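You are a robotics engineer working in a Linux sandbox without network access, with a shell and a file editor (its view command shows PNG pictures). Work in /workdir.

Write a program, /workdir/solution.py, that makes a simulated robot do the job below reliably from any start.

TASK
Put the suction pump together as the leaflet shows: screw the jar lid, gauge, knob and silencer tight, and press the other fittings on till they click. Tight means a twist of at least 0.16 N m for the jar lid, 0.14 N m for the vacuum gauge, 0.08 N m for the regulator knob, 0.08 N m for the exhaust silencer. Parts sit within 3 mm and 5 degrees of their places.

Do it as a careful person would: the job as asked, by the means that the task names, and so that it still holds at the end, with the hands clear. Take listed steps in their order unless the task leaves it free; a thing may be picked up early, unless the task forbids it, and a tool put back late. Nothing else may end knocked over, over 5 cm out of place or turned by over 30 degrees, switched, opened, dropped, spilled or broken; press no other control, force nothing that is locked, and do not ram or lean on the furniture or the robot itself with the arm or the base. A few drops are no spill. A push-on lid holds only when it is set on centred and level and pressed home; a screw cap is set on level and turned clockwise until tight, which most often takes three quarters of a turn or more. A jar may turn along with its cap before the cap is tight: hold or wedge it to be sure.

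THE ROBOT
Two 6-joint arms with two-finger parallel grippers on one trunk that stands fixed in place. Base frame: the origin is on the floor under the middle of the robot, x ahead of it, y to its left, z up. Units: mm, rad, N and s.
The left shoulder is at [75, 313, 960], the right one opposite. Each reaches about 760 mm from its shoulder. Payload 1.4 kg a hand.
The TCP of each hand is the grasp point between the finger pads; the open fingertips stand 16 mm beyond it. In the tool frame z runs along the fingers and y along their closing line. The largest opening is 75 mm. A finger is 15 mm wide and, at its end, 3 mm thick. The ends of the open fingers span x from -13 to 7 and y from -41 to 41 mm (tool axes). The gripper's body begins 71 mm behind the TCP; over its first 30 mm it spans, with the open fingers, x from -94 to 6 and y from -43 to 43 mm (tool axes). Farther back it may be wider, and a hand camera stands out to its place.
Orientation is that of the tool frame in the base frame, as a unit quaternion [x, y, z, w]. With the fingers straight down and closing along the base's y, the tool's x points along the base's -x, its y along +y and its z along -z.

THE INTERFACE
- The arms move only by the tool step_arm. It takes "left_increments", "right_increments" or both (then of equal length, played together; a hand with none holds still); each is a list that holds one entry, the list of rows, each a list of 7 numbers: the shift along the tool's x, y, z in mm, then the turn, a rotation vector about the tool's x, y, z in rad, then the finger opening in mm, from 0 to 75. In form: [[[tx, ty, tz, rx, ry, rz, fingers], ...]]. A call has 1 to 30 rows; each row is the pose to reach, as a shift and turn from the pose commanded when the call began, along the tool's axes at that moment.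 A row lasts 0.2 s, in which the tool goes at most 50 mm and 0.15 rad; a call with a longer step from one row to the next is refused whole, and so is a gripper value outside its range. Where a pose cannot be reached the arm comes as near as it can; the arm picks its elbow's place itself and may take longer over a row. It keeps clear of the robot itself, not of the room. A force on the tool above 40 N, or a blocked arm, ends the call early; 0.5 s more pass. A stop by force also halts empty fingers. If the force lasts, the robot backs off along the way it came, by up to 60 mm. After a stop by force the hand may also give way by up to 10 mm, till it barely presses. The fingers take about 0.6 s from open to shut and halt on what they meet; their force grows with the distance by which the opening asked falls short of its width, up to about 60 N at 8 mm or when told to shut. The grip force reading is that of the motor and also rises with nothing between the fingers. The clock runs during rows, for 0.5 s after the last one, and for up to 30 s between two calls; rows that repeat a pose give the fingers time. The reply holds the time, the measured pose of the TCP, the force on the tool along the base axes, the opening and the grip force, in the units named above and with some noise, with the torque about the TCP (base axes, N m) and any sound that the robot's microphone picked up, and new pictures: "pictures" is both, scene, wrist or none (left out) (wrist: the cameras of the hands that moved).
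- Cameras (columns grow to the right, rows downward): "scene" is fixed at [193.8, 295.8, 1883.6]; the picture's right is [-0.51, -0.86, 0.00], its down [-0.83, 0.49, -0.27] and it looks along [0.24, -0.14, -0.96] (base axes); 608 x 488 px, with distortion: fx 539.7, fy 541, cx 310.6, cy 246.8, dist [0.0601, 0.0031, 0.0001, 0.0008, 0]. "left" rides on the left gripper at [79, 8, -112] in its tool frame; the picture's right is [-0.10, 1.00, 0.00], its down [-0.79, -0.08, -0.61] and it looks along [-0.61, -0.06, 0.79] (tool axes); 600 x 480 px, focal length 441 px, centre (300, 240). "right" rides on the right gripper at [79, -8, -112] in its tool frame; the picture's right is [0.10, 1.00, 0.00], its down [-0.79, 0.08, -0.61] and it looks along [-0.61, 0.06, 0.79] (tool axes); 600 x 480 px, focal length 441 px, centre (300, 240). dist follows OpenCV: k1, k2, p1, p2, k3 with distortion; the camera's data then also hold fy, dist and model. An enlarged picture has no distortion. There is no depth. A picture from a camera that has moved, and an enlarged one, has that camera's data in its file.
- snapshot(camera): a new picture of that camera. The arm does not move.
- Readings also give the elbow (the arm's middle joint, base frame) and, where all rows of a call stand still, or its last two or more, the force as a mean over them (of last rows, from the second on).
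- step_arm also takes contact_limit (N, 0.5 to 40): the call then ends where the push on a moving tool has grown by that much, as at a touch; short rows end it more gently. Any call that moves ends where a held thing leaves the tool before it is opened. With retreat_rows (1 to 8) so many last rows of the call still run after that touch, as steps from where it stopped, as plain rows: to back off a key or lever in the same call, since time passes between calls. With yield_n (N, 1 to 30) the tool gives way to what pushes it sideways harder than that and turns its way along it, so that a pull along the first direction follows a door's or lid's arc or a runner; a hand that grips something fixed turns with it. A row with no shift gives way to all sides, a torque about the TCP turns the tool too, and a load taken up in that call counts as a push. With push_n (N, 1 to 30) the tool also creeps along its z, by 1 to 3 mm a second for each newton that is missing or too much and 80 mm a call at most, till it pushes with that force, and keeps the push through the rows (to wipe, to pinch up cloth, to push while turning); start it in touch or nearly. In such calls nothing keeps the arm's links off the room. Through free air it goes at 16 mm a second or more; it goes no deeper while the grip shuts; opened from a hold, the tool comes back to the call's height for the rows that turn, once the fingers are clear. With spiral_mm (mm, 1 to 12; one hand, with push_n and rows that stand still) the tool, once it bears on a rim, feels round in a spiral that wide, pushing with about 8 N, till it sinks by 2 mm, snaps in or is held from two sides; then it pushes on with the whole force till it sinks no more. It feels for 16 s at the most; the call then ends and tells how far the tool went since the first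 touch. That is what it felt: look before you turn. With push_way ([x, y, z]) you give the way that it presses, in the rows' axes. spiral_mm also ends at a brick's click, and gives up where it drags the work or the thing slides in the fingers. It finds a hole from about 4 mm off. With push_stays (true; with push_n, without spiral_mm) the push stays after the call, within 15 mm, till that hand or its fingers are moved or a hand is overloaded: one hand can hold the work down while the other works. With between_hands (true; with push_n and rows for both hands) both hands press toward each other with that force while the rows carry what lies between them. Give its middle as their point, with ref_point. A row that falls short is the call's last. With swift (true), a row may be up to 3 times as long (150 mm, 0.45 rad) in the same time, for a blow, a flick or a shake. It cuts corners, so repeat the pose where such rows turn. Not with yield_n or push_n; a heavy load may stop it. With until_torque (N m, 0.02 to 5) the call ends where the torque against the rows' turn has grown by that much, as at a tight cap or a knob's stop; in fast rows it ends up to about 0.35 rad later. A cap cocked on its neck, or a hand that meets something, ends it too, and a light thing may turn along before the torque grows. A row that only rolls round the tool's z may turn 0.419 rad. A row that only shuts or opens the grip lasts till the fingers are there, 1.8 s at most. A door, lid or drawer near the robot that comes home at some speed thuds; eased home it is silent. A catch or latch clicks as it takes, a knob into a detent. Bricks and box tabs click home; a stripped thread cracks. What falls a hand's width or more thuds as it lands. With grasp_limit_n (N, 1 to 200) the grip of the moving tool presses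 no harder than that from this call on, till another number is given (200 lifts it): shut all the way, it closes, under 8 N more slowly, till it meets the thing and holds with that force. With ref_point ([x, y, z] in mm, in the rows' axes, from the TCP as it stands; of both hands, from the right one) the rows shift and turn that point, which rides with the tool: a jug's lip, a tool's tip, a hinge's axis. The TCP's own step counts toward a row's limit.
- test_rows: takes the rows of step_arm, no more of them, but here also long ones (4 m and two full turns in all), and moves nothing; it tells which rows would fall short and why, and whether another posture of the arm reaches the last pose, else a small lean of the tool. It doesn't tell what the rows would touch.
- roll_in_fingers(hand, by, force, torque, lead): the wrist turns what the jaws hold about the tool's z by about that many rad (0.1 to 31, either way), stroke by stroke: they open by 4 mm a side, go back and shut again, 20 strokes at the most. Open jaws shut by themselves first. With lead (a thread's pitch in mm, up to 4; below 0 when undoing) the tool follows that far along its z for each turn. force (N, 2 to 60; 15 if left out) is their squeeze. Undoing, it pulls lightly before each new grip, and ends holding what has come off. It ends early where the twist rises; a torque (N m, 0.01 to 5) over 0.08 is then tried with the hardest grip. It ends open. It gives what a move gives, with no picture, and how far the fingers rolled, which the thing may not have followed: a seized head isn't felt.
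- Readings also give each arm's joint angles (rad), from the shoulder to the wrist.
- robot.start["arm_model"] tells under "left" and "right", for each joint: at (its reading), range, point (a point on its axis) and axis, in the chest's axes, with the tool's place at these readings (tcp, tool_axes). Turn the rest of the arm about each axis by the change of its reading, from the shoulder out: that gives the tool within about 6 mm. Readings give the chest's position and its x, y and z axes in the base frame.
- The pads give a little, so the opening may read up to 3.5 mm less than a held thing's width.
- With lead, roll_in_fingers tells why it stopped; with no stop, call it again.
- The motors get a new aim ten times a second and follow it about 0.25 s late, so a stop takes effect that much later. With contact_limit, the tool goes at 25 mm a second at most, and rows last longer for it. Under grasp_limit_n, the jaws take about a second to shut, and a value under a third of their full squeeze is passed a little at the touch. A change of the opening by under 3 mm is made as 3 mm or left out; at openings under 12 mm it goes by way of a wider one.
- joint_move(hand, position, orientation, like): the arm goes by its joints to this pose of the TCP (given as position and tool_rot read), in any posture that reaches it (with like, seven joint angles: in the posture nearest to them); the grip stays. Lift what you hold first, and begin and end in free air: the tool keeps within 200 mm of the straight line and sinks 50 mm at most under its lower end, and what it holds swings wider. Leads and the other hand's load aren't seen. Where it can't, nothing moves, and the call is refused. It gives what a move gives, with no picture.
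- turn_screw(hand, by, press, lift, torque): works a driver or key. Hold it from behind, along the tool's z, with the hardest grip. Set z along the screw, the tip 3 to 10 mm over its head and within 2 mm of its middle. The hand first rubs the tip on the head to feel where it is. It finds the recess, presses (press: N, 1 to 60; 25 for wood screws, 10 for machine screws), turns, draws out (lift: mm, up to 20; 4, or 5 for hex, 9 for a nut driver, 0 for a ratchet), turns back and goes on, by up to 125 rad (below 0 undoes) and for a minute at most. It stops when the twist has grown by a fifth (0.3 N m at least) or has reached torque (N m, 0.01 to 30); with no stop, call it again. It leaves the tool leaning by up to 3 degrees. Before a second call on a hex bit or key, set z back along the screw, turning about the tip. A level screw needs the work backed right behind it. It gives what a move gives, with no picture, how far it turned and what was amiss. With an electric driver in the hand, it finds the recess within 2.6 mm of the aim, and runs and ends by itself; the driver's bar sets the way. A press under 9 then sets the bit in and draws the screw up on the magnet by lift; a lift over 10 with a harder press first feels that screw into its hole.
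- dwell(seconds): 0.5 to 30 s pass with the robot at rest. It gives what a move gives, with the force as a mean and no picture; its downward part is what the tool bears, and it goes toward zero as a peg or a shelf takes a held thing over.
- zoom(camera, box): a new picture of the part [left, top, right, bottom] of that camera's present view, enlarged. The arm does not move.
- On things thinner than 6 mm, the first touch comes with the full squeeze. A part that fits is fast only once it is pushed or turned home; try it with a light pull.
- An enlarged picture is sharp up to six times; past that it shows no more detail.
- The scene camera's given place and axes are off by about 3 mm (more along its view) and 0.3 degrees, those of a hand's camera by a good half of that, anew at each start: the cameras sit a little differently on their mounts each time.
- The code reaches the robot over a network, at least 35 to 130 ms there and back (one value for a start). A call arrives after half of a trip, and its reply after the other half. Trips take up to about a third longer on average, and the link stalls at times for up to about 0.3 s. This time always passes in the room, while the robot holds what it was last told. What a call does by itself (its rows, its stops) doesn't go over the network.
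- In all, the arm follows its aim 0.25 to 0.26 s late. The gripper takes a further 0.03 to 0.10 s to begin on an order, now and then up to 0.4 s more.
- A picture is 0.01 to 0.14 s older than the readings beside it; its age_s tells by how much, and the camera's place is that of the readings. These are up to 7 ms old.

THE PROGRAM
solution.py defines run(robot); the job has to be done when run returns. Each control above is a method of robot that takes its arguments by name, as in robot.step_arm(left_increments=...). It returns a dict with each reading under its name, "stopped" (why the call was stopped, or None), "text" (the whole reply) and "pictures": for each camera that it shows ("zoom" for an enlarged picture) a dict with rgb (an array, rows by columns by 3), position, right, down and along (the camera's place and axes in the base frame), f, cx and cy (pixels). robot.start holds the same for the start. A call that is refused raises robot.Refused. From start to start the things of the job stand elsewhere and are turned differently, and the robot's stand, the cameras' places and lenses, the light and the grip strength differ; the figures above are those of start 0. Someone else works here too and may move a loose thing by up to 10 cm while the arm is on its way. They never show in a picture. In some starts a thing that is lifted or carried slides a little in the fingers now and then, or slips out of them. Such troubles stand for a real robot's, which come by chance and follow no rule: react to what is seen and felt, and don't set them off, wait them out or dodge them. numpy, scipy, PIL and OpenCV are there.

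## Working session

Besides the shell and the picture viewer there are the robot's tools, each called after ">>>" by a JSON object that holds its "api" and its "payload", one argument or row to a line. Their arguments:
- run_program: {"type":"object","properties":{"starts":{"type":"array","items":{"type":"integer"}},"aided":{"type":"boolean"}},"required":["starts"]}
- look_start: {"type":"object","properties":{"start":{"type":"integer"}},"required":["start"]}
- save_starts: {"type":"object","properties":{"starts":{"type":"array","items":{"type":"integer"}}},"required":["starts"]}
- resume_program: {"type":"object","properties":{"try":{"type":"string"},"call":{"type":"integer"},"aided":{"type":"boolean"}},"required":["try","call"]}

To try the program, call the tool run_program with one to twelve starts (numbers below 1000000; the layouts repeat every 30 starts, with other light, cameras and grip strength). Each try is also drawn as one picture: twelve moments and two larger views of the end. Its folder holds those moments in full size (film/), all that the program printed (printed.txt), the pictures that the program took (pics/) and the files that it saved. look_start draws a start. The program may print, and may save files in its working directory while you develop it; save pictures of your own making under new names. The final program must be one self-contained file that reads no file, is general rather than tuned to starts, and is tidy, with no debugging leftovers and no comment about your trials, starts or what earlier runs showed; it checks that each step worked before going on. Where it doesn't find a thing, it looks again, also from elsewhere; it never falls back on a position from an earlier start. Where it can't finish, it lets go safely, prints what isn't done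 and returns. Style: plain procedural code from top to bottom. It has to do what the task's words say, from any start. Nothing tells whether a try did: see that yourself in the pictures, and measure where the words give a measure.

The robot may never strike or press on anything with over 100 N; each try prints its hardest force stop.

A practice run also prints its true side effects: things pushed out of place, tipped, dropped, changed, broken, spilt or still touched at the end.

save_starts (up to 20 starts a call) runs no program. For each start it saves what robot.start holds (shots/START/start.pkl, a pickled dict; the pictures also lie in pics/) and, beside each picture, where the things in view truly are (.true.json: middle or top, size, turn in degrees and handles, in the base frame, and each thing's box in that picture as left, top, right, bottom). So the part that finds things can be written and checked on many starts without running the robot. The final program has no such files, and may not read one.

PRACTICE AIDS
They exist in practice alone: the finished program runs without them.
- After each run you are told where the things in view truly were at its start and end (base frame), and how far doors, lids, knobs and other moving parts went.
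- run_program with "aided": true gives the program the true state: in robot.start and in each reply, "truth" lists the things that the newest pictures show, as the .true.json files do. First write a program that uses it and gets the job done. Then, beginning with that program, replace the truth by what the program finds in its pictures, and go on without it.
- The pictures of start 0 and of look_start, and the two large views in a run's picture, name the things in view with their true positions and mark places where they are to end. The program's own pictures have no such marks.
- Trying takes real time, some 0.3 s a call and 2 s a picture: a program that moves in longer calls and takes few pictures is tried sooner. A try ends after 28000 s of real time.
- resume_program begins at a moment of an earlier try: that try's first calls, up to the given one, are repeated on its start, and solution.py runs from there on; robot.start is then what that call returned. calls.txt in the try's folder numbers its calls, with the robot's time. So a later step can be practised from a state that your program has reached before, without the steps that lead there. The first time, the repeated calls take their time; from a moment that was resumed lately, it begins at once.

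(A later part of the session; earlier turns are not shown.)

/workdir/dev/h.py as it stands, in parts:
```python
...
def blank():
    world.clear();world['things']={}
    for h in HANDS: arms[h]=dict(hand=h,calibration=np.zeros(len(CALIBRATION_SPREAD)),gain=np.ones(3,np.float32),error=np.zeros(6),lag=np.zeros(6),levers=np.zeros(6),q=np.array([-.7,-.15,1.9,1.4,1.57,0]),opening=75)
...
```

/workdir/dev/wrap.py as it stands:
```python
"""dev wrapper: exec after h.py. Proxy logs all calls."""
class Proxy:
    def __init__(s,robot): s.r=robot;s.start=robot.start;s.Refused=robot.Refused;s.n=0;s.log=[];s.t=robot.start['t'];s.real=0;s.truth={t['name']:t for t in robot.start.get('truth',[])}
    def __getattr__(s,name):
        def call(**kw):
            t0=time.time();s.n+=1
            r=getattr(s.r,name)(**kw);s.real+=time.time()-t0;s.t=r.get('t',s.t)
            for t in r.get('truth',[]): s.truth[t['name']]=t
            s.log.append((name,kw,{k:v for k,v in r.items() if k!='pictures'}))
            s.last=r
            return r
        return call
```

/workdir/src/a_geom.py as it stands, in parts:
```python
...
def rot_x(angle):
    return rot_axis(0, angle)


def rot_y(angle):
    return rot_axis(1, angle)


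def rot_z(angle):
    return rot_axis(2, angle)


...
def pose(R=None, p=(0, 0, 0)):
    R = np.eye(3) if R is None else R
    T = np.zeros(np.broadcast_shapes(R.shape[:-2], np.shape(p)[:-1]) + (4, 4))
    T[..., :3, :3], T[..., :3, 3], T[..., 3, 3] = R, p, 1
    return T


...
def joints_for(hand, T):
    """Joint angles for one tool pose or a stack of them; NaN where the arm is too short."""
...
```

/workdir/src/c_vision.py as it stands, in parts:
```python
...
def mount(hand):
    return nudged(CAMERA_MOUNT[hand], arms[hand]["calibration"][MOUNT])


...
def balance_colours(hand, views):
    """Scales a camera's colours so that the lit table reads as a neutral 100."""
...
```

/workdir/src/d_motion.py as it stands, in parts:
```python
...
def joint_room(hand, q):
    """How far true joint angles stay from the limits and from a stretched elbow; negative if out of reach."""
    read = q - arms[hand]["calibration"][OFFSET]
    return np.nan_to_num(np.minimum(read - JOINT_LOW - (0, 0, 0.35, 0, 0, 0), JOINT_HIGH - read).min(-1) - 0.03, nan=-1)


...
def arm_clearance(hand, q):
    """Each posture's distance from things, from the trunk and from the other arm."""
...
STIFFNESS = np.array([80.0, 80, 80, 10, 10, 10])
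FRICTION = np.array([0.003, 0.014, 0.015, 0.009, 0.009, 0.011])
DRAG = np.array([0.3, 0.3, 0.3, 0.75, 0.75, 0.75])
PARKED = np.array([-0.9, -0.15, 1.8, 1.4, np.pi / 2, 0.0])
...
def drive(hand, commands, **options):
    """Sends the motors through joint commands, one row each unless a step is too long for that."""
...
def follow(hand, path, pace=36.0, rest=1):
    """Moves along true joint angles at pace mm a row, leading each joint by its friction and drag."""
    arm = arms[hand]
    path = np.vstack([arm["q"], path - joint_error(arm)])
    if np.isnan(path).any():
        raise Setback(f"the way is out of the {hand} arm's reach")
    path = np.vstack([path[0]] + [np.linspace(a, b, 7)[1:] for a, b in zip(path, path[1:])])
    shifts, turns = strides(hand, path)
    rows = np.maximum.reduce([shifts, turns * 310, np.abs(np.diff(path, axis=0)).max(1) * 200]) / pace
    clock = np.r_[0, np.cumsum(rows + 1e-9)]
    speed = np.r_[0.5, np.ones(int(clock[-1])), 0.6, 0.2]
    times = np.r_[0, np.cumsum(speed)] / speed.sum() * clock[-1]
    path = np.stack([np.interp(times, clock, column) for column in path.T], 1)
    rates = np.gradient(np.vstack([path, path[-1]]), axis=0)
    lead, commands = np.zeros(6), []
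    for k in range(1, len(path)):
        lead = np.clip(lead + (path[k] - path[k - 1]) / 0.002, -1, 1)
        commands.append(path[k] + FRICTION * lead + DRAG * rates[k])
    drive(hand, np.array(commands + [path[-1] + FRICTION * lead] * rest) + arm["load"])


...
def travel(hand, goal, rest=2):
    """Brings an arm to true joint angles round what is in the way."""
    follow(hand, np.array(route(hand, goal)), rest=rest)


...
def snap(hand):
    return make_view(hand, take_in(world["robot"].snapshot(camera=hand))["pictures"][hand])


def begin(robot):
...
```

View /workdir/v/a.png

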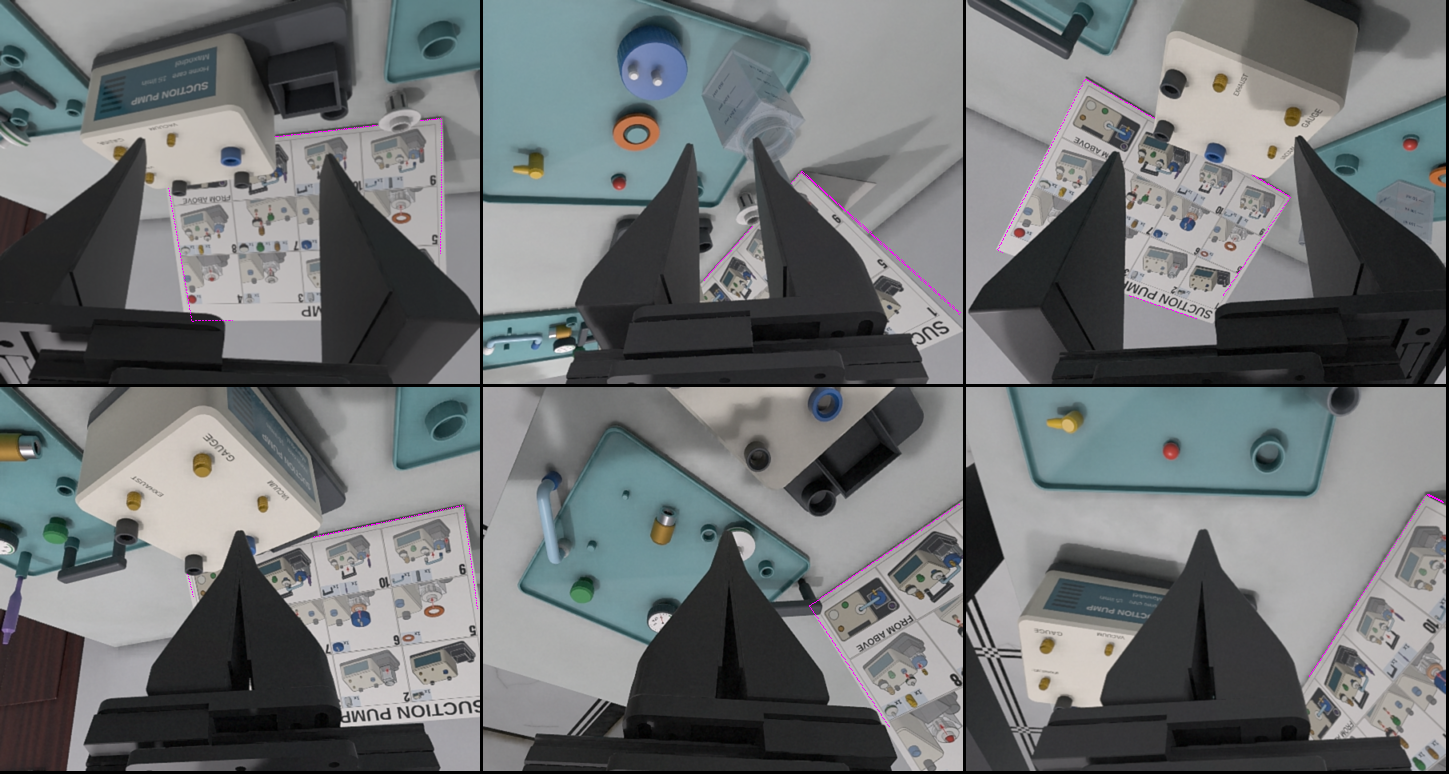

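```bash
cd /workdir && python - <<'EOF'
import re
s=open('src/d_motion.py').read()
s=s.replace("FRICTION = np.array([0.003, 0.014, 0.015, 0.009, 0.009, 0.011])","FRICTION = np.array([0.006, 0.023, 0.0155, 0.0145, 0.012, 0.011])\nDROOP = np.array([0, 0.003, 0.0035, 0, 0, 0])")
s=s.replace("""    drive(hand, np.array(commands + [path[-1] + FRICTION * lead] * rest) + arm["load"])""","""    drive(hand, np.array(commands + [path[-1] + FRICTION * lead] * rest) - DROOP + arm["load"])""")
open('src/d_motion.py','w').write(s)
EOF
cat > src/e_survey.py <<'EOF'

# ---------------------------------------------------------------- looking round

# Places of the left hand (x, y, z; yaw, lean and side tilt in degrees) from which its camera scans the table.
SCAN = ((350, 340, 1040, -70, -10, 20), (350, 470, 1040, -50, -10, 20), (350, 530, 1040, -50, -20, 20),
        (500, 450, 1010, -50, -10, 20), (570, 280, 1000, -80, -10, 20), (350, 110, 1030, -100, -20, 20),
        (260, 120, 1000, -30, 0, 0), (330, 200, 1040, -15, 50, 0), (240, 150, 1000, -10, 0, 0), (370, 120, 1010, 30, 0, -10),
        (470, 130, 980, 20, 10, -10), (500, 430, 1010, 70, 10, -10), (340, 370, 1040, 110, -10, -10), (400, 440, 1030, 0, 35, 0))


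def scan(hand):
    """Pictures of the table from high up; the right arm mirrors the left one."""
    views = []
    for *place, yaw, lean, side in SCAN:
        R = rot_z(np.radians(yaw)) @ rot_y(-np.radians(lean)) @ rot_x(np.radians(side)) @ DOWN
        travel(hand, joints_for("left", pose(R, place)))
        views.append(snap(hand))
    travel(hand, PARKED, rest=0)
    balance_colours(hand, views)
    return views
EOF
cat > /tmp/t.py <<'EOF'
exec(open('/workdir/dev/h.py').read())
blank();world['unseen top']=900
for h in HANDS: arms[h].update(q=PARKED,grip=75)
for *place,yaw,lean,side in SCAN:
    R = rot_z(np.radians(yaw)) @ rot_y(-np.radians(lean)) @ rot_x(np.radians(side)) @ DOWN
    q=joints_for("left", pose(R, place));C=pose(R,place)@mount('left');print(q,joint_room('left',q).round(2),arm_clearance('left',q).round(),C[:3,3].round(),C[:3,2])
EOF
python /tmp/t.py
cat > solution.py <<'EOF'
exec(open('/workdir/dev/h.py').read());exec(open('/workdir/dev/wrap.py').read())
RAW=[]
_mv=make_view
def make_view(hand,picture):
    RAW.append((hand,{k:np.copy(arms[hand][k]) for k in ('q','lag','levers','opening')},picture));return _mv(hand,picture)
def run(robot):
    robot=Proxy(robot);begin(robot)
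    for h in HANDS: travel(h,PARKED,rest=0)
    robot.snapshot(camera='scene')
    for h in HANDS: scan(h)
    pickle.dump((robot.truth,RAW),open('z.pkl','wb'));print(robot.t,robot.real)
EOF
```

```text
[ 0.17 -0.08  1.75  1.24  1.89 -1.12] 0.26 60.0 [ 301.  384. 1160.] [ 0.36 -0.37 -0.86]
[-0.27  0.05  1.62  1.21  1.87 -1.21] 0.3 60.0 [ 289.  494. 1160.] [ 0.46 -0.22 -0.86]
[-0.37  0.16  1.56  1.17  2.   -1.36] 0.33 60.0 [ 303.  538. 1168.] [ 0.36 -0.1  -0.93]
[-0.13  0.68  0.88  1.37  1.9  -1.07] 0.14 60.0 [ 439.  474. 1130.] [ 0.46 -0.22 -0.86]
[ 0.21  0.86  0.61  1.4   1.85 -1.26] 0.1 60.0 [ 529.  332. 1120.] [ 0.29 -0.42 -0.86]
[ 0.9   0.29  1.44  1.37  2.06 -0.92] 0.14 60.0 [ 326.  151. 1158.] [ 0.16 -0.34 -0.93]
[0.7  0.16 1.58 1.41 1.57 0.18] 0.1 60.0 [ 196.  166. 1112.] [ 0.5  -0.36 -0.79]
[ 0.4  -0.54  2.18  0.63  1.68  0.09] 0.84 60.0 [ 201.  243. 1052.] [ 0.95 -0.32 -0.04]
[0.61 0.01 1.74 1.4  1.57 0.44] 0.11 58.0 [ 165.  171. 1112.] [ 0.59 -0.16 -0.79]
[0.38 0.31 1.37 1.33 1.46 0.91] 0.17 60.0 [ 289.  104. 1119.] [ 0.63  0.13 -0.77]
[0.32 0.6  1.03 1.26 1.54 0.66] 0.25 57.0 [ 371.  123. 1074.] [ 0.76  0.07 -0.65]
[-0.35  0.71  0.74  1.45  1.59  0.85] 0.05 60.0 [ 442.  349. 1104.] [ 0.43  0.62 -0.65]
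[-0.51 -0.07  1.71  1.36  1.37  1.44] 0.15 60.0 [ 334.  306. 1161.] [ 0.02  0.51 -0.86]
[-0.46  0.01  1.68  0.89  1.31 -0.39] 0.62 60.0 [ 272.  448. 1077.] [ 0.95 -0.06 -0.3 ]
```

```bash
cd /workdir && sed -i 's/(330, 200, 1040, -15, 50, 0)/(330, 200, 1060, -15, 20, 0)/; s/(400, 440, 1030, 0, 35, 0)/(430, 450, 1010, 0, 5, 0)/' src/e_survey.py && python /tmp/t.py | sed -n '8p;14p'
```

```text
[ 0.36 -0.05  1.55  1.29  1.6   0.09] 0.21 60.0 [ 224.  236. 1139.] [ 0.8  -0.28 -0.53]
[-0.36  0.67  0.8   1.6   1.54 -0.36] -0.09 60.0 [ 343.  458. 1115.] [ 0.68 -0.06 -0.73]
```

>>> {"api": "run_program", "payload": {
  "starts": [0,1,2,3,4,5,7,8,9,11],
  "aided": true
}}

```text
start 0: the program crashed; ended at 12 s after 7 calls; force stops 0; side effects: none; picture: runs/013_start0/film.png
truly, at the start (base frame, mm): pump unit middle [487.0, 197.0, 799.0], turned 84.0 degrees; collection jar middle [541.0, 573.0, 794.0], turned -91.0 degrees; float cage middle [619.0, 381.0, 764.0], turned 95.0 degrees; float ball middle [444.0, 409.0, 753.0], turned -91.0 degrees; jar gasket middle [445.0, 494.0, 756.0], turned -91.0 degrees; wand holster middle [625.0, 528.0, 783.0], turned -80.0 degrees; suction wand middle [534.0, -198.0, 813.0], turned -91.0 degrees; jar lid middle [441.0, 574.0, 764.0], turned -91.0 degrees; patient elbow middle [348.0, 435.0, 757.0], turned -91.0 degrees; bacteria filter middle [440.0, -27.0, 768.0], turned -91.0 degrees; link pipe middle [335.0, -83.0, 768.0], turned -90.0 degrees; vacuum gauge middle [431.0, -126.0, 759.0], turned -71.0 degrees; regulator knob middle [408.0, -216.0, 758.0], turned 30.0 degrees; exhaust silencer middle [373.0, -70.0, 756.0], turned -84.0 degrees; carrying handle middle [570.0, -99.0, 775.0],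 turned 161.0 degrees; jar tray middle [450.0, 494.0, 752.0], turned -91.0 degrees
truly, at the end (base frame, mm): pump unit middle [487.0, 197.0, 799.0], turned 84.0 degrees; collection jar middle [541.0, 573.0, 794.0], turned -91.0 degrees; float cage middle [619.0, 381.0, 764.0], turned 95.0 degrees; float ball middle [444.0, 409.0, 753.0], turned -91.0 degrees; jar gasket middle [445.0, 494.0, 756.0], turned -91.0 degrees; wand holster middle [625.0, 528.0, 783.0], turned -80.0 degrees; suction wand middle [534.0, -198.0, 813.0], turned -91.0 degrees; jar lid middle [441.0, 574.0, 764.0], turned -91.0 degrees; patient elbow middle [348.0, 435.0, 757.0], turned -91.0 degrees; bacteria filter middle [440.0, -27.0, 768.0], turned -91.0 degrees; link pipe middle [335.0, -83.0, 768.0], turned -90.0 degrees; vacuum gauge middle [431.0, -126.0, 759.0], turned -71.0 degrees; regulator knob middle [408.0, -216.0, 758.0], turned 30.0 degrees; exhaust silencer middle [373.0, -70.0, 756.0], turned -84.0 degrees; carrying handle middle [570.0, -99.0, 775.0], turned 161.0 degrees; jar tray middle [450.0, 494.0, 752.0], turned -91.0 degrees
Traceback (most recent call last):
  File "solution.py", line 10, in run
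    for h in HANDS: scan(h)
                    ~~~~^^^
  File "/workdir/src/e_survey.py", line 17, in scan
    views.append(snap(hand))
                 ~~~~^^^^^^
  File "/workdir/src/d_motion.py", line 248, in snap
    return make_view(hand, take_in(world["robot"].snapshot(camera=hand))["pictures"][hand])
                           ~~~~~~~^^^^^^^^^^^^^^^^^^^^^^^^^^^^^^^^^^^^^^
  File "/workdir/src/d_motion.py", line 133, in take_in
    q = np.delete(reply[hand + "_joint angles"], 2)
                  ~~~~~^^^^^^^^^^^^^^^^^^^^^^^^
KeyError: 'left_joint angles'

start 1: the program crashed; ended at 13 s after 7 calls; force stops 0; side effects: none; picture: runs/013_start1/film.png
truly, at the start (base frame, mm): pump unit middle [488.0, 46.0, 799.0], turned 144.0 degrees; collection jar middle [596.0, 397.0, 794.0], turned -113.0 degrees; float cage middle [581.0, 309.0, 768.0], turned 79.0 degrees; jar gasket middle [498.0, 350.0, 756.0], turned -90.0 degrees; wand holster middle [687.0, 375.0, 783.0], turned 67.0 degrees; suction wand middle [615.0, -339.0, 813.0], turned -84.0 degrees; jar lid middle [493.0, 430.0, 764.0], turned -90.0 degrees; patient elbow middle [402.0, 290.0, 757.0], turned -90.0 degrees; bacteria filter middle [465.0, -260.0, 767.0], turned 140.0 degrees; link pipe middle [404.0, -248.0, 768.0], turned -84.0 degrees; vacuum gauge middle [554.0, -253.0, 759.0], turned 28.0 degrees; regulator knob middle [538.0, -370.0, 758.0], turned 169.0 degrees; exhaust silencer middle [453.0, -324.0, 756.0], turned 158.0 degrees; carrying handle middle [639.0, -173.0, 775.0], turned -7.0 degrees; fittings tray middle [506.0, -266.0, 762.0], turned -84.0 degrees; jar tray middle [503.0, 350.0, 752.0], turned -90.0 degrees
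truly, at the end (base frame, mm): pump unit middle [488.0, 46.0, 799.0], turned 144.0 degrees; collection jar middle [596.0, 397.0, 794.0], turned -113.0 degrees; float cage middle [581.0, 309.0, 768.0], turned 79.0 degrees; float ball middle [498.0, 265.0, 753.0], turned -90.0 degrees; jar gasket middle [498.0, 350.0, 756.0], turned -90.0 degrees; wand holster middle [687.0, 375.0, 783.0], turned 67.0 degrees; suction wand middle [615.0, -339.0, 813.0], turned -84.0 degrees; jar lid middle [493.0, 430.0, 764.0], turned -90.0 degrees; patient elbow middle [402.0, 290.0, 757.0], turned -90.0 degrees; link pipe middle [404.0, -248.0, 768.0], turned -84.0 degrees; vacuum gauge middle [554.0, -253.0, 759.0], turned 28.0 degrees; regulator knob middle [538.0, -370.0, 758.0], turned 169.0 degrees; exhaust silencer middle [453.0, -324.0, 756.0], turned 158.0 degrees; carrying handle middle [639.0, -173.0, 775.0], turned -7.0 degrees; jar tray middle [503.0, 350.0, 752.0], turned -90.0 degrees
Traceback (most recent call last):
  File "solution.py", line 10, in run
    for h in HANDS: scan(h)
                    ~~~~^^^
  File "/workdir/src/e_survey.py", line 17, in scan
    views.append(snap(hand))
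                 ~~~~^^^^^^
  File "/workdir/src/d_motion.py", line 248, in snap
    return make_view(hand, take_in(world["robot"].snapshot(camera=hand))["pictures"][hand])
                           ~~~~~~~^^^^^^^^^^^^^^^^^^^^^^^^^^^^^^^^^^^^^^
  File "/workdir/src/d_motion.py", line 133, in take_in
    q = np.delete(reply[hand + "_joint angles"], 2)
                  ~~~~~^^^^^^^^^^^^^^^^^^^^^^^^
KeyError: 'left_joint angles'

start 2: the program crashed; ended at 12 s after 7 calls; force stops 0; side effects: none; picture: runs/013_start2/film.png
truly, at the start (base frame, mm): pump unit middle [493.0, -3.0, 799.0], turned -87.0 degrees; collection jar middle [477.0, 376.0, 794.0], turned -99.0 degrees; float cage middle [591.0, 189.0, 764.0], turned 2.0 degrees; float ball middle [393.0, 211.0, 753.0], turned -89.0 degrees; jar gasket middle [391.0, 296.0, 756.0], turned -89.0 degrees; wand holster middle [572.0, 285.0, 783.0], turned 10.0 degrees; suction wand middle [486.0, -383.0, 813.0], turned -92.0 degrees; jar lid middle [384.0, 376.0, 764.0], turned -89.0 degrees; patient elbow middle [296.0, 234.0, 757.0], turned -89.0 degrees; bacteria filter middle [509.0, -324.0, 763.0], turned 48.0 degrees; link pipe middle [302.0, -277.0, 752.0], turned 170.0 degrees; vacuum gauge middle [394.0, -295.0, 759.0], turned -92.0 degrees; regulator knob middle [434.0, -369.0, 758.0], turned 99.0 degrees; exhaust silencer middle [379.0, -237.0, 757.0], turned 94.0 degrees; carrying handle middle [453.0, -278.0, 752.0], turned -86.0 degrees; jar tray middle [396.0, 297.0, 752.0], turned -89.0 degrees
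truly, at the end (base frame, mm): pump unit middle [493.0, -3.0, 799.0], turned -87.0 degrees; collection jar middle [477.0, 376.0, 794.0], turned -99.0 degrees; float cage middle [591.0, 189.0, 764.0], turned 2.0 degrees; float ball middle [393.0, 211.0, 753.0], turned -89.0 degrees; jar gasket middle [391.0, 296.0, 756.0], turned -89.0 degrees; wand holster middle [572.0, 285.0, 783.0], turned 10.0 degrees; suction wand middle [486.0, -383.0, 813.0], turned -92.0 degrees; jar lid middle [384.0, 376.0, 764.0], turned -89.0 degrees; patient elbow middle [296.0, 234.0, 757.0], turned -89.0 degrees; bacteria filter middle [509.0, -324.0, 763.0], turned 48.0 degrees; link pipe middle [302.0, -277.0, 752.0], turned 170.0 degrees; vacuum gauge middle [394.0, -295.0, 759.0], turned -92.0 degrees; regulator knob middle [434.0, -369.0, 758.0], turned 99.0 degrees; exhaust silencer middle [379.0, -237.0, 757.0], turned 94.0 degrees; carrying handle middle [453.0, -278.0, 752.0], turned -86.0 degrees; jar tray middle [396.0, 297.0, 752.0], turned -89.0 degrees
Traceback (most recent call last):
  File "solution.py", line 10, in run
    for h in HANDS: scan(h)
                    ~~~~^^^
  File "/workdir/src/e_survey.py", line 17, in scan
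    views.append(snap(hand))
                 ~~~~^^^^^^
  File "/workdir/src/d_motion.py", line 248, in snap
    return make_view(hand, take_in(world["robot"].snapshot(camera=hand))["pictures"][hand])
                           ~~~~~~~^^^^^^^^^^^^^^^^^^^^^^^^^^^^^^^^^^^^^^
  File "/workdir/src/d_motion.py", line 133, in take_in
    q = np.delete(reply[hand + "_joint angles"], 2)
                  ~~~~~^^^^^^^^^^^^^^^^^^^^^^^^
KeyError: 'left_joint angles'

start 3: the program crashed; ended at 12 s after 7 calls; force stops 0; side effects: none; picture: runs/013_start3/film.png
truly, at the start (base frame, mm): pump unit middle [513.0, 153.0, 799.0], turned -150.0 degrees; collection jar middle [520.0, 437.0, 794.0], turned -99.0 degrees; float cage middle [641.0, 378.0, 764.0], turned 146.0 degrees; float ball middle [441.0, 360.0, 753.0], turned -87.0 degrees; jar gasket middle [436.0, 444.0, 756.0], turned -87.0 degrees; wand holster middle [624.0, 527.0, 783.0], turned 62.0 degrees; suction wand middle [584.0, -230.0, 813.0], turned -87.0 degrees; jar lid middle [426.0, 524.0, 764.0], turned -87.0 degrees; patient elbow middle [343.0, 379.0, 757.0], turned -87.0 degrees; bacteria filter middle [576.0, -104.0, 767.0], turned -139.0 degrees; link pipe middle [390.0, -260.0, 752.0], turned 2.0 degrees; vacuum gauge middle [483.0, -135.0, 759.0], turned -123.0 degrees; regulator knob middle [348.0, -207.0, 758.0], turned 94.0 degrees; exhaust silencer middle [419.0, -73.0, 756.0], turned 55.0 degrees; carrying handle middle [507.0, -228.0, 752.0], turned 166.0 degrees; jar tray middle [441.0, 445.0, 752.0], turned -87.0 degrees
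truly, at the end (base frame, mm): pump unit middle [513.0, 153.0, 799.0], turned -150.0 degrees; collection jar middle [520.0, 437.0, 794.0], turned -99.0 degrees; float cage middle [641.0, 378.0, 764.0], turned 146.0 degrees; float ball middle [441.0, 360.0, 753.0], turned -87.0 degrees; jar gasket middle [436.0, 444.0, 756.0], turned -87.0 degrees; suction wand middle [584.0, -230.0, 813.0], turned -87.0 degrees; jar lid middle [426.0, 524.0, 764.0], turned -87.0 degrees; patient elbow middle [343.0, 379.0, 757.0], turned -87.0 degrees; bacteria filter middle [576.0, -104.0, 767.0], turned -139.0 degrees; link pipe middle [390.0, -260.0, 752.0], turned 2.0 degrees; vacuum gauge middle [483.0, -135.0, 759.0], turned -123.0 degrees; regulator knob middle [348.0, -207.0, 758.0], turned 94.0 degrees; exhaust silencer middle [419.0, -73.0, 756.0], turned 55.0 degrees; carrying handle middle [507.0, -228.0, 752.0], turned 166.0 degrees; jar tray middle [441.0, 445.0, 752.0], turned -87.0 degrees
Traceback (most recent call last):
  File "solution.py", line 10, in run
    for h in HANDS: scan(h)
                    ~~~~^^^
  File "/workdir/src/e_survey.py", line 17, in scan
    views.append(snap(hand))
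                 ~~~~^^^^^^
  File "/workdir/src/d_motion.py", line 248, in snap
    return make_view(hand, take_in(world["robot"].snapshot(camera=hand))["pictures"][hand])
                           ~~~~~~~^^^^^^^^^^^^^^^^^^^^^^^^^^^^^^^^^^^^^^
  File "/workdir/src/d_motion.py", line 133, in take_in
    q = np.delete(reply[hand + "_joint angles"], 2)
                  ~~~~~^^^^^^^^^^^^^^^^^^^^^^^^
KeyError: 'left_joint angles'

start 4: the program crashed; ended at 12 s after 7 calls; force stops 0; side effects: none; picture: runs/013_start4/film.png
truly, at the start (base frame, mm): pump unit middle [524.0, -1.0, 799.0], turned -12.0 degrees; collection jar middle [594.0, 403.0, 794.0], turned -99.0 degrees; float ball middle [474.0, 255.0, 753.0], turned -99.0 degrees; jar gasket middle [488.0, 339.0, 756.0], turned -99.0 degrees; wand holster middle [595.0, 296.0, 786.0], turned -11.0 degrees; suction wand middle [553.0, -385.0, 813.0], turned -90.0 degrees; jar lid middle [496.0, 419.0, 764.0], turned -99.0 degrees; patient elbow middle [383.0, 296.0, 757.0], turned -99.0 degrees; bacteria filter middle [458.0, -215.0, 768.0], turned -90.0 degrees; link pipe middle [355.0, -230.0, 752.0], turned -31.0 degrees; vacuum gauge middle [495.0, -306.0, 759.0], turned 158.0 degrees; regulator knob middle [333.0, -390.0, 758.0], turned 81.0 degrees; exhaust silencer middle [414.0, -408.0, 757.0], turned 84.0 degrees; carrying handle middle [577.0, -336.0, 766.0], turned -67.0 degrees; fittings tray middle [453.0, -300.0, 762.0], turned -90.0 degrees; jar tray middle [493.0, 338.0, 752.0], turned -99.0 degrees
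truly, at the end (base frame, mm): pump unit middle [524.0, -1.0, 799.0], turned -12.0 degrees; collection jar middle [594.0, 403.0, 794.0], turned -99.0 degrees; float cage middle [621.0, 162.0, 764.0], turned 173.0 degrees; float ball middle [474.0, 255.0, 753.0], turned -99.0 degrees; jar gasket middle [488.0, 339.0, 756.0], turned -99.0 degrees; wand holster middle [595.0, 296.0, 786.0], turned -11.0 degrees; suction wand middle [553.0, -385.0, 813.0], turned -90.0 degrees; jar lid middle [496.0, 419.0, 764.0], turned -99.0 degrees; patient elbow middle [383.0, 296.0, 757.0], turned -99.0 degrees; bacteria filter middle [458.0, -215.0, 768.0], turned -90.0 degrees; link pipe middle [355.0, -230.0, 752.0], turned -31.0 degrees; vacuum gauge middle [495.0, -306.0, 759.0], turned 158.0 degrees; regulator knob middle [333.0, -390.0, 758.0], turned 81.0 degrees; exhaust silencer middle [414.0, -408.0, 757.0], turned 84.0 degrees; carrying handle middle [577.0, -336.0, 766.0], turned -67.0 degrees; jar tray middle [493.0, 338.0, 752.0], turned -99.0 degrees
Traceback (most recent call last):
  File "solution.py", line 10, in run
    for h in HANDS: scan(h)
                    ~~~~^^^
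  File "/workdir/src/e_survey.py", line 17, in scan
    views.append(snap(hand))
                 ~~~~^^^^^^
  File "/workdir/src/d_motion.py", line 248, in snap
    return make_view(hand, take_in(world["robot"].snapshot(camera=hand))["pictures"][hand])
                           ~~~~~~~^^^^^^^^^^^^^^^^^^^^^^^^^^^^^^^^^^^^^^
  File "/workdir/src/d_motion.py", line 133, in take_in
    q = np.delete(reply[hand + "_joint angles"], 2)
                  ~~~~~^^^^^^^^^^^^^^^^^^^^^^^^
KeyError: 'left_joint angles'

start 5: the program crashed; ended at 13 s after 7 calls; force stops 0; side effects: none; picture: runs/013_start5/film.png
truly, at the start (base frame, mm): pump unit middle [518.0, 47.0, 799.0], turned 18.0 degrees; collection jar middle [527.0, 337.0, 794.0], turned 34.0 degrees; float cage middle [645.0, 234.0, 764.0], turned 175.0 degrees; float ball middle [439.0, 260.0, 753.0], turned -92.0 degrees; jar gasket middle [443.0, 345.0, 756.0], turned -92.0 degrees; wand holster middle [626.0, 292.0, 783.0], turned -173.0 degrees; suction wand middle [551.0, -322.0, 813.0], turned -86.0 degrees; jar lid middle [441.0, 425.0, 764.0], turned -92.0 degrees; patient elbow middle [344.0, 289.0, 757.0], turned -92.0 degrees; bacteria filter middle [461.0, -268.0, 767.0], turned 162.0 degrees; link pipe middle [304.0, -252.0, 766.0], turned -115.0 degrees; vacuum gauge middle [388.0, -258.0, 759.0], turned -56.0 degrees; regulator knob middle [483.0, -359.0, 758.0], turned 18.0 degrees; exhaust silencer middle [360.0, -157.0, 757.0], turned -25.0 degrees; carrying handle middle [587.0, -162.0, 775.0], turned -118.0 degrees; fittings tray middle [446.0, -244.0, 762.0], turned -86.0 degrees
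truly, at the end (base frame, mm): pump unit middle [518.0, 47.0, 799.0], turned 18.0 degrees; collection jar middle [527.0, 337.0, 794.0], turned 34.0 degrees; float cage middle [645.0, 234.0, 764.0], turned 175.0 degrees; float ball middle [439.0, 260.0, 753.0], turned -92.0 degrees; jar gasket middle [443.0, 345.0, 756.0], turned -92.0 degrees; wand holster middle [626.0, 292.0, 783.0], turned -173.0 degrees; suction wand middle [551.0, -322.0, 813.0], turned -86.0 degrees; jar lid middle [441.0, 425.0, 764.0], turned -92.0 degrees; patient elbow middle [344.0, 289.0, 757.0], turned -92.0 degrees; bacteria filter middle [461.0, -268.0, 767.0], turned 162.0 degrees; link pipe middle [304.0, -252.0, 766.0], turned -115.0 degrees; vacuum gauge middle [388.0, -258.0, 759.0], turned -56.0 degrees; regulator knob middle [483.0, -359.0, 758.0], turned 18.0 degrees; exhaust silencer middle [360.0, -157.0, 757.0], turned -25.0 degrees; carrying handle middle [587.0, -162.0, 775.0], turned -118.0 degrees; jar tray middle [448.0, 345.0, 752.0], turned -92.0 degrees
Traceback (most recent call last):
  File "solution.py", line 10, in run
    for h in HANDS: scan(h)
                    ~~~~^^^
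  File "/workdir/src/e_survey.py", line 17, in scan
    views.append(snap(hand))
                 ~~~~^^^^^^
  File "/workdir/src/d_motion.py", line 248, in snap
    return make_view(hand, take_in(world["robot"].snapshot(camera=hand))["pictures"][hand])
                           ~~~~~~~^^^^^^^^^^^^^^^^^^^^^^^^^^^^^^^^^^^^^^
  File "/workdir/src/d_motion.py", line 133, in take_in
    q = np.delete(reply[hand + "_joint angles"], 2)
                  ~~~~~^^^^^^^^^^^^^^^^^^^^^^^^
KeyError: 'left_joint angles'

start 7: the program crashed; ended at 12 s after 7 calls; force stops 0; side effects: none; picture: runs/013_start7/film.png
truly, at the start (base frame, mm): pump unit middle [382.0, 15.0, 799.0], turned 172.0 degrees; collection jar middle [479.0, 422.0, 794.0], turned -65.0 degrees; float cage middle [568.0, 438.0, 764.0], turned -167.0 degrees; float ball middle [407.0, 254.0, 753.0], turned -88.0 degrees; jar gasket middle [403.0, 338.0, 756.0], turned -88.0 degrees; wand holster middle [534.0, 323.0, 786.0], turned 34.0 degrees; jar lid middle [395.0, 418.0, 764.0], turned -88.0 degrees; patient elbow middle [309.0, 274.0, 757.0], turned -88.0 degrees; link pipe middle [263.0, -246.0, 766.0], turned -60.0 degrees; vacuum gauge middle [441.0, -311.0, 759.0], turned -92.0 degrees; regulator knob middle [330.0, -326.0, 758.0], turned -52.0 degrees; exhaust silencer middle [368.0, -188.0, 757.0], turned 16.0 degrees; carrying handle middle [545.0, -185.0, 775.0], turned 35.0 degrees; jar tray middle [408.0, 339.0, 752.0], turned -88.0 degrees; fittings tray middle [412.0, -254.0, 762.0], turned -92.0 degrees
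truly, at the end (base frame, mm): pump unit middle [382.0, 15.0, 799.0], turned 172.0 degrees; collection jar middle [479.0, 422.0, 794.0], turned -65.0 degrees; float cage middle [568.0, 438.0, 764.0], turned -167.0 degrees; float ball middle [407.0, 254.0, 753.0], turned -88.0 degrees; jar gasket middle [403.0, 338.0, 756.0], turned -88.0 degrees; wand holster middle [534.0, 323.0, 786.0], turned 34.0 degrees; suction wand middle [509.0, -342.0, 813.0], turned -92.0 degrees; jar lid middle [395.0, 418.0, 764.0], turned -88.0 degrees; patient elbow middle [309.0, 274.0, 757.0], turned -88.0 degrees; link pipe middle [263.0, -246.0, 766.0], turned -60.0 degrees; vacuum gauge middle [441.0, -311.0, 759.0], turned -92.0 degrees; regulator knob middle [330.0, -326.0, 758.0], turned -52.0 degrees; exhaust silencer middle [368.0, -188.0, 757.0], turned 16.0 degrees; carrying handle middle [545.0, -185.0, 775.0], turned 35.0 degrees; jar tray middle [408.0, 339.0, 752.0], turned -88.0 degrees; fittings tray middle [412.0, -254.0, 762.0], turned -92.0 degrees
Traceback (most recent call last):
  File "solution.py", line 10, in run
    for h in HANDS: scan(h)
                    ~~~~^^^
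  File "/workdir/src/e_survey.py", line 17, in scan
    views.append(snap(hand))
                 ~~~~^^^^^^
  File "/workdir/src/d_motion.py", line 248, in snap
    return make_view(hand, take_in(world["robot"].snapshot(camera=hand))["pictures"][hand])
                           ~~~~~~~^^^^^^^^^^^^^^^^^^^^^^^^^^^^^^^^^^^^^^
  File "/workdir/src/d_motion.py", line 133, in take_in
    q = np.delete(reply[hand + "_joint angles"], 2)
                  ~~~~~^^^^^^^^^^^^^^^^^^^^^^^^
KeyError: 'left_joint angles'

start 8: the program crashed; ended at 13 s after 7 calls; force stops 0; side effects: none; picture: runs/013_start8/film.png
truly, at the start (base frame, mm): pump unit middle [404.0, 151.0, 799.0], turned 36.0 degrees; collection jar middle [421.0, 553.0, 794.0], turned -93.0 degrees; float cage middle [445.0, 405.0, 768.0], turned 74.0 degrees; float ball middle [316.0, 393.0, 753.0], turned -93.0 degrees; jar gasket middle [321.0, 478.0, 756.0], turned -93.0 degrees; wand holster middle [530.0, 361.0, 783.0], turned -147.0 degrees; suction wand middle [457.0, -238.0, 813.0], turned -90.0 degrees; jar lid middle [321.0, 558.0, 764.0], turned -93.0 degrees; patient elbow middle [222.0, 424.0, 757.0], turned -93.0 degrees; bacteria filter middle [310.0, -78.0, 767.0], turned 84.0 degrees; link pipe middle [368.0, -270.0, 766.0], turned 59.0 degrees; vacuum gauge middle [412.0, -62.0, 759.0], turned 12.0 degrees; regulator knob middle [417.0, -172.0, 758.0], turned -34.0 degrees; exhaust silencer middle [276.0, -161.0, 756.0], turned 12.0 degrees; carrying handle middle [502.0, -126.0, 775.0], turned -45.0 degrees; fittings tray middle [357.0, -153.0, 762.0], turned -90.0 degrees
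truly, at the end (base frame, mm): pump unit middle [404.0, 151.0, 799.0], turned 36.0 degrees; collection jar middle [421.0, 553.0, 794.0], turned -93.0 degrees; float cage middle [445.0, 405.0, 768.0], turned 74.0 degrees; float ball middle [316.0, 393.0, 753.0], turned -93.0 degrees; jar gasket middle [321.0, 478.0, 756.0], turned -93.0 degrees; wand holster middle [530.0, 361.0, 783.0], turned -147.0 degrees; suction wand middle [457.0, -238.0, 813.0], turned -90.0 degrees; jar lid middle [321.0, 558.0, 764.0], turned -93.0 degrees; patient elbow middle [222.0, 424.0, 757.0], turned -93.0 degrees; bacteria filter middle [310.0, -78.0, 767.0], turned 84.0 degrees; link pipe middle [368.0, -270.0, 766.0], turned 59.0 degrees; vacuum gauge middle [412.0, -62.0, 759.0], turned 12.0 degrees; regulator knob middle [417.0, -172.0, 758.0], turned -34.0 degrees; exhaust silencer middle [276.0, -161.0, 756.0], turned 12.0 degrees; carrying handle middle [502.0, -126.0, 775.0], turned -45.0 degrees; jar tray middle [326.0, 478.0, 752.0], turned -93.0 degrees
Traceback (most recent call last):
  File "solution.py", line 10, in run
    for h in HANDS: scan(h)
                    ~~~~^^^
  File "/workdir/src/e_survey.py", line 17, in scan
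    views.append(snap(hand))
                 ~~~~^^^^^^
  File "/workdir/src/d_motion.py", line 248, in snap
    return make_view(hand, take_in(world["robot"].snapshot(camera=hand))["pictures"][hand])
                           ~~~~~~~^^^^^^^^^^^^^^^^^^^^^^^^^^^^^^^^^^^^^^
  File "/workdir/src/d_motion.py", line 133, in take_in
    q = np.delete(reply[hand + "_joint angles"], 2)
                  ~~~~~^^^^^^^^^^^^^^^^^^^^^^^^
KeyError: 'left_joint angles'

start 9: the program crashed; ended at 13 s after 7 calls; force stops 0; side effects: none; picture: runs/013_start9/film.png
truly, at the start (base frame, mm): pump unit middle [585.0, 19.0, 799.0], turned 161.0 degrees; collection jar middle [584.0, 443.0, 794.0], turned -86.0 degrees; float cage middle [571.0, 350.0, 768.0], turned 134.0 degrees; float ball middle [500.0, 272.0, 753.0], turned -86.0 degrees; jar gasket middle [495.0, 356.0, 756.0], turned -86.0 degrees; wand holster middle [722.0, 303.0, 783.0], turned 153.0 degrees; suction wand middle [603.0, -335.0, 813.0], turned -90.0 degrees; jar lid middle [484.0, 436.0, 764.0], turned -86.0 degrees; patient elbow middle [403.0, 290.0, 757.0], turned -86.0 degrees; bacteria filter middle [465.0, -191.0, 767.0], turned 3.0 degrees; link pipe middle [400.0, -359.0, 766.0], turned -119.0 degrees; vacuum gauge middle [551.0, -262.0, 759.0], turned -167.0 degrees; regulator knob middle [367.0, -251.0, 758.0], turned -85.0 degrees; exhaust silencer middle [531.0, -167.0, 756.0], turned -167.0 degrees; carrying handle middle [541.0, -361.0, 775.0], turned 105.0 degrees; fittings tray middle [503.0, -250.0, 762.0], turned -90.0 degrees
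truly, at the end (base frame, mm): pump unit middle [585.0, 19.0, 799.0], turned 161.0 degrees; collection jar middle [584.0, 443.0, 794.0], turned -86.0 degrees; float cage middle [571.0, 350.0, 768.0], turned 134.0 degrees; float ball middle [500.0, 272.0, 753.0], turned -86.0 degrees; jar gasket middle [495.0, 356.0, 756.0], turned -86.0 degrees; wand holster middle [722.0, 303.0, 783.0], turned 153.0 degrees; suction wand middle [603.0, -335.0, 813.0], turned -90.0 degrees; jar lid middle [484.0, 436.0, 764.0], turned -86.0 degrees; patient elbow middle [403.0, 290.0, 757.0], turned -86.0 degrees; bacteria filter middle [465.0, -191.0, 767.0], turned 3.0 degrees; link pipe middle [400.0, -359.0, 766.0], turned -119.0 degrees; vacuum gauge middle [551.0, -262.0, 759.0], turned -167.0 degrees; regulator knob middle [367.0, -251.0, 758.0], turned -85.0 degrees; exhaust silencer middle [531.0, -167.0, 756.0], turned -167.0 degrees; carrying handle middle [541.0, -361.0, 775.0], turned 105.0 degrees; jar tray middle [500.0, 357.0, 752.0], turned -86.0 degrees
Traceback (most recent call last):
  File "solution.py", line 10, in run
    for h in HANDS: scan(h)
                    ~~~~^^^
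  File "/workdir/src/e_survey.py", line 17, in scan
    views.append(snap(hand))
                 ~~~~^^^^^^
  File "/workdir/src/d_motion.py", line 248, in snap
    return make_view(hand, take_in(world["robot"].snapshot(camera=hand))["pictures"][hand])
                           ~~~~~~~^^^^^^^^^^^^^^^^^^^^^^^^^^^^^^^^^^^^^^
  File "/workdir/src/d_motion.py", line 133, in take_in
    q = np.delete(reply[hand + "_joint angles"], 2)
                  ~~~~~^^^^^^^^^^^^^^^^^^^^^^^^
KeyError: 'left_joint angles'

start 11: the program crashed; ended at 13 s after 7 calls; force stops 0; side effects: none; picture: runs/013_start11/film.png
truly, at the start (base frame, mm): pump unit middle [346.0, 140.0, 799.0], turned -90.0 degrees; collection jar middle [485.0, 534.0, 794.0], turned -91.0 degrees; float cage middle [584.0, 394.0, 764.0], turned 103.0 degrees; float ball middle [388.0, 370.0, 753.0], turned -91.0 degrees; jar gasket middle [389.0, 455.0, 756.0], turned -91.0 degrees; wand holster middle [584.0, 568.0, 783.0], turned -152.0 degrees; suction wand middle [549.0, -235.0, 813.0], turned -89.0 degrees; jar lid middle [385.0, 535.0, 764.0], turned -91.0 degrees; patient elbow middle [292.0, 396.0, 757.0], turned -91.0 degrees; bacteria filter middle [421.0, -60.0, 767.0], turned 45.0 degrees; link pipe middle [380.0, -163.0, 752.0], turned -71.0 degrees; vacuum gauge middle [457.0, -202.0, 759.0], turned 120.0 degrees; regulator knob middle [311.0, -100.0, 758.0], turned 74.0 degrees; exhaust silencer middle [526.0, -161.0, 757.0], turned -153.0 degrees; carrying handle middle [523.0, -62.0, 752.0], turned -4.0 degrees; jar tray middle [394.0, 455.0, 752.0], turned -91.0 degrees
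truly, at the end (base frame, mm): pump unit middle [346.0, 140.0, 799.0], turned -90.0 degrees; collection jar middle [485.0, 534.0, 794.0], turned -91.0 degrees; float cage middle [584.0, 394.0, 764.0], turned 103.0 degrees; float ball middle [388.0, 370.0, 753.0], turned -91.0 degrees; jar gasket middle [389.0, 455.0, 756.0], turned -91.0 degrees; suction wand middle [549.0, -235.0, 813.0], turned -89.0 degrees; jar lid middle [385.0, 535.0, 764.0], turned -91.0 degrees; patient elbow middle [292.0, 396.0, 757.0], turned -91.0 degrees; bacteria filter middle [421.0, -60.0, 767.0], turned 45.0 degrees; link pipe middle [380.0, -163.0, 752.0], turned -71.0 degrees; vacuum gauge middle [457.0, -202.0, 759.0], turned 120.0 degrees; regulator knob middle [311.0, -100.0, 758.0], turned 74.0 degrees; exhaust silencer middle [526.0, -161.0, 757.0], turned -153.0 degrees; carrying handle middle [523.0, -62.0, 752.0], turned -4.0 degrees; jar tray middle [394.0, 455.0, 752.0], turned -91.0 degrees
Traceback (most recent call last):
  File "solution.py", line 10, in run
    for h in HANDS: scan(h)
                    ~~~~^^^
  File "/workdir/src/e_survey.py", line 17, in scan
    views.append(snap(hand))
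                 ~~~~^^^^^^
  File "/workdir/src/d_motion.py", line 248, in snap
    return make_view(hand, take_in(world["robot"].snapshot(camera=hand))["pictures"][hand])
                           ~~~~~~~^^^^^^^^^^^^^^^^^^^^^^^^^^^^^^^^^^^^^^
  File "/workdir/src/d_motion.py", line 133, in take_in
    q = np.delete(reply[hand + "_joint angles"], 2)
                  ~~~~~^^^^^^^^^^^^^^^^^^^^^^^^
KeyError: 'left_joint angles'
```

```bash
cd /workdir && rm -rf runs/013_* && sed -i 's/return make_view(hand, take_in(world\["robot"\].snapshot(camera=hand))\["pictures"\]\[hand\])/return make_view(hand, world["robot"].snapshot(camera=hand)["pictures"][hand])/' src/d_motion.py && sed -i 's/(430, 450, 1010, 0, 5, 0)/(450, 450, 1010, 0, 15, 0)/' src/e_survey.py && python /tmp/t.py | sed -n '14p'
```

```text
[-0.37  0.54  1.    1.36  1.48 -0.36] 0.15 60.0 [ 346.  458. 1098.] [ 0.79 -0.06 -0.61]
```

>>> {"api": "run_program", "payload": {
  "starts": [0,9],
  "aided": true
}}

```text
start 0: the program ran to its end; ended at 97 s after 63 calls; force stops 0; side effects: none; picture: runs/014_start0/film.png
truly, at the start (base frame, mm): pump unit middle [487.0, 197.0, 799.0], turned 84.0 degrees; collection jar middle [541.0, 573.0, 794.0], turned -91.0 degrees; float cage middle [619.0, 381.0, 764.0], turned 95.0 degrees; float ball middle [444.0, 409.0, 753.0], turned -91.0 degrees; jar gasket middle [445.0, 494.0, 756.0], turned -91.0 degrees; wand holster middle [625.0, 528.0, 783.0], turned -80.0 degrees; suction wand middle [534.0, -198.0, 813.0], turned -91.0 degrees; jar lid middle [441.0, 574.0, 764.0], turned -91.0 degrees; patient elbow middle [348.0, 435.0, 757.0], turned -91.0 degrees; bacteria filter middle [440.0, -27.0, 768.0], turned -91.0 degrees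; link pipe middle [335.0, -83.0, 768.0], turned -90.0 degrees; vacuum gauge middle [431.0, -126.0, 759.0], turned -71.0 degrees; regulator knob middle [408.0, -216.0, 758.0], turned 30.0 degrees; exhaust silencer middle [373.0, -70.0, 756.0], turned -84.0 degrees; carrying handle middle [570.0, -99.0, 775.0], turned 161.0 degrees; jar tray middle [450.0, 494.0, 752.0], turned -91.0 degrees
truly, at the end (base frame, mm): pump unit middle [487.0, 197.0, 799.0], turned 84.0 degrees; collection jar middle [541.0, 573.0, 794.0], turned -91.0 degrees; float cage middle [619.0, 381.0, 764.0], turned 95.0 degrees; float ball middle [444.0, 409.0, 753.0], turned -91.0 degrees; jar gasket middle [445.0, 494.0, 756.0], turned -91.0 degrees; wand holster middle [625.0, 528.0, 783.0], turned -80.0 degrees; suction wand middle [534.0, -198.0, 813.0], turned -91.0 degrees; jar lid middle [441.0, 574.0, 764.0], turned -91.0 degrees; patient elbow middle [348.0, 435.0, 757.0], turned -91.0 degrees; bacteria filter middle [440.0, -27.0, 768.0], turned -91.0 degrees; link pipe middle [335.0, -83.0, 768.0], turned -90.0 degrees; vacuum gauge middle [431.0, -126.0, 759.0], turned -71.0 degrees; regulator knob middle [408.0, -216.0, 758.0], turned 30.0 degrees; exhaust silencer middle [373.0, -70.0, 756.0], turned -84.0 degrees; carrying handle middle [570.0, -99.0, 775.0], turned 161.0 degrees; jar tray middle [450.0, 494.0, 752.0], turned -91.0 degrees
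96.8 74.89376711845398

start 9: the program ran to its end; ended at 101 s after 63 calls; force stops 0; side effects: none; picture: runs/014_start9/film.png
truly, at the start (base frame, mm): pump unit middle [585.0, 19.0, 799.0], turned 161.0 degrees; collection jar middle [584.0, 443.0, 794.0], turned -86.0 degrees; float cage middle [571.0, 350.0, 768.0], turned 134.0 degrees; float ball middle [500.0, 272.0, 753.0], turned -86.0 degrees; jar gasket middle [495.0, 356.0, 756.0], turned -86.0 degrees; wand holster middle [722.0, 303.0, 783.0], turned 153.0 degrees; suction wand middle [603.0, -335.0, 813.0], turned -90.0 degrees; jar lid middle [484.0, 436.0, 764.0], turned -86.0 degrees; patient elbow middle [403.0, 290.0, 757.0], turned -86.0 degrees; bacteria filter middle [465.0, -191.0, 767.0], turned 3.0 degrees; link pipe middle [400.0, -359.0, 766.0], turned -119.0 degrees; vacuum gauge middle [551.0, -262.0, 759.0], turned -167.0 degrees; regulator knob middle [367.0, -251.0, 758.0], turned -85.0 degrees; exhaust silencer middle [531.0, -167.0, 756.0], turned -167.0 degrees; carrying handle middle [541.0, -361.0, 775.0], turned 105.0 degrees; fittings tray middle [503.0, -250.0, 762.0], turned -90.0 degrees
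truly, at the end (base frame, mm): pump unit middle [585.0, 19.0, 799.0], turned 161.0 degrees; collection jar middle [584.0, 443.0, 794.0], turned -86.0 degrees; float cage middle [571.0, 350.0, 768.0], turned 134.0 degrees; float ball middle [500.0, 272.0, 753.0], turned -86.0 degrees; jar gasket middle [495.0, 356.0, 756.0], turned -86.0 degrees; wand holster middle [722.0, 303.0, 783.0], turned 153.0 degrees; suction wand middle [603.0, -335.0, 813.0], turned -90.0 degrees; jar lid middle [484.0, 436.0, 764.0], turned -86.0 degrees; bacteria filter middle [465.0, -191.0, 767.0], turned 3.0 degrees; link pipe middle [400.0, -359.0, 766.0], turned -119.0 degrees; vacuum gauge middle [551.0, -262.0, 759.0], turned -167.0 degrees; regulator knob middle [367.0, -251.0, 758.0], turned -85.0 degrees; exhaust silencer middle [531.0, -167.0, 756.0], turned -167.0 degrees; carrying handle middle [541.0, -361.0, 775.0], turned 105.0 degrees; jar tray middle [500.0, 357.0, 752.0], turned -86.0 degrees
100.9 77.15583825111389
```

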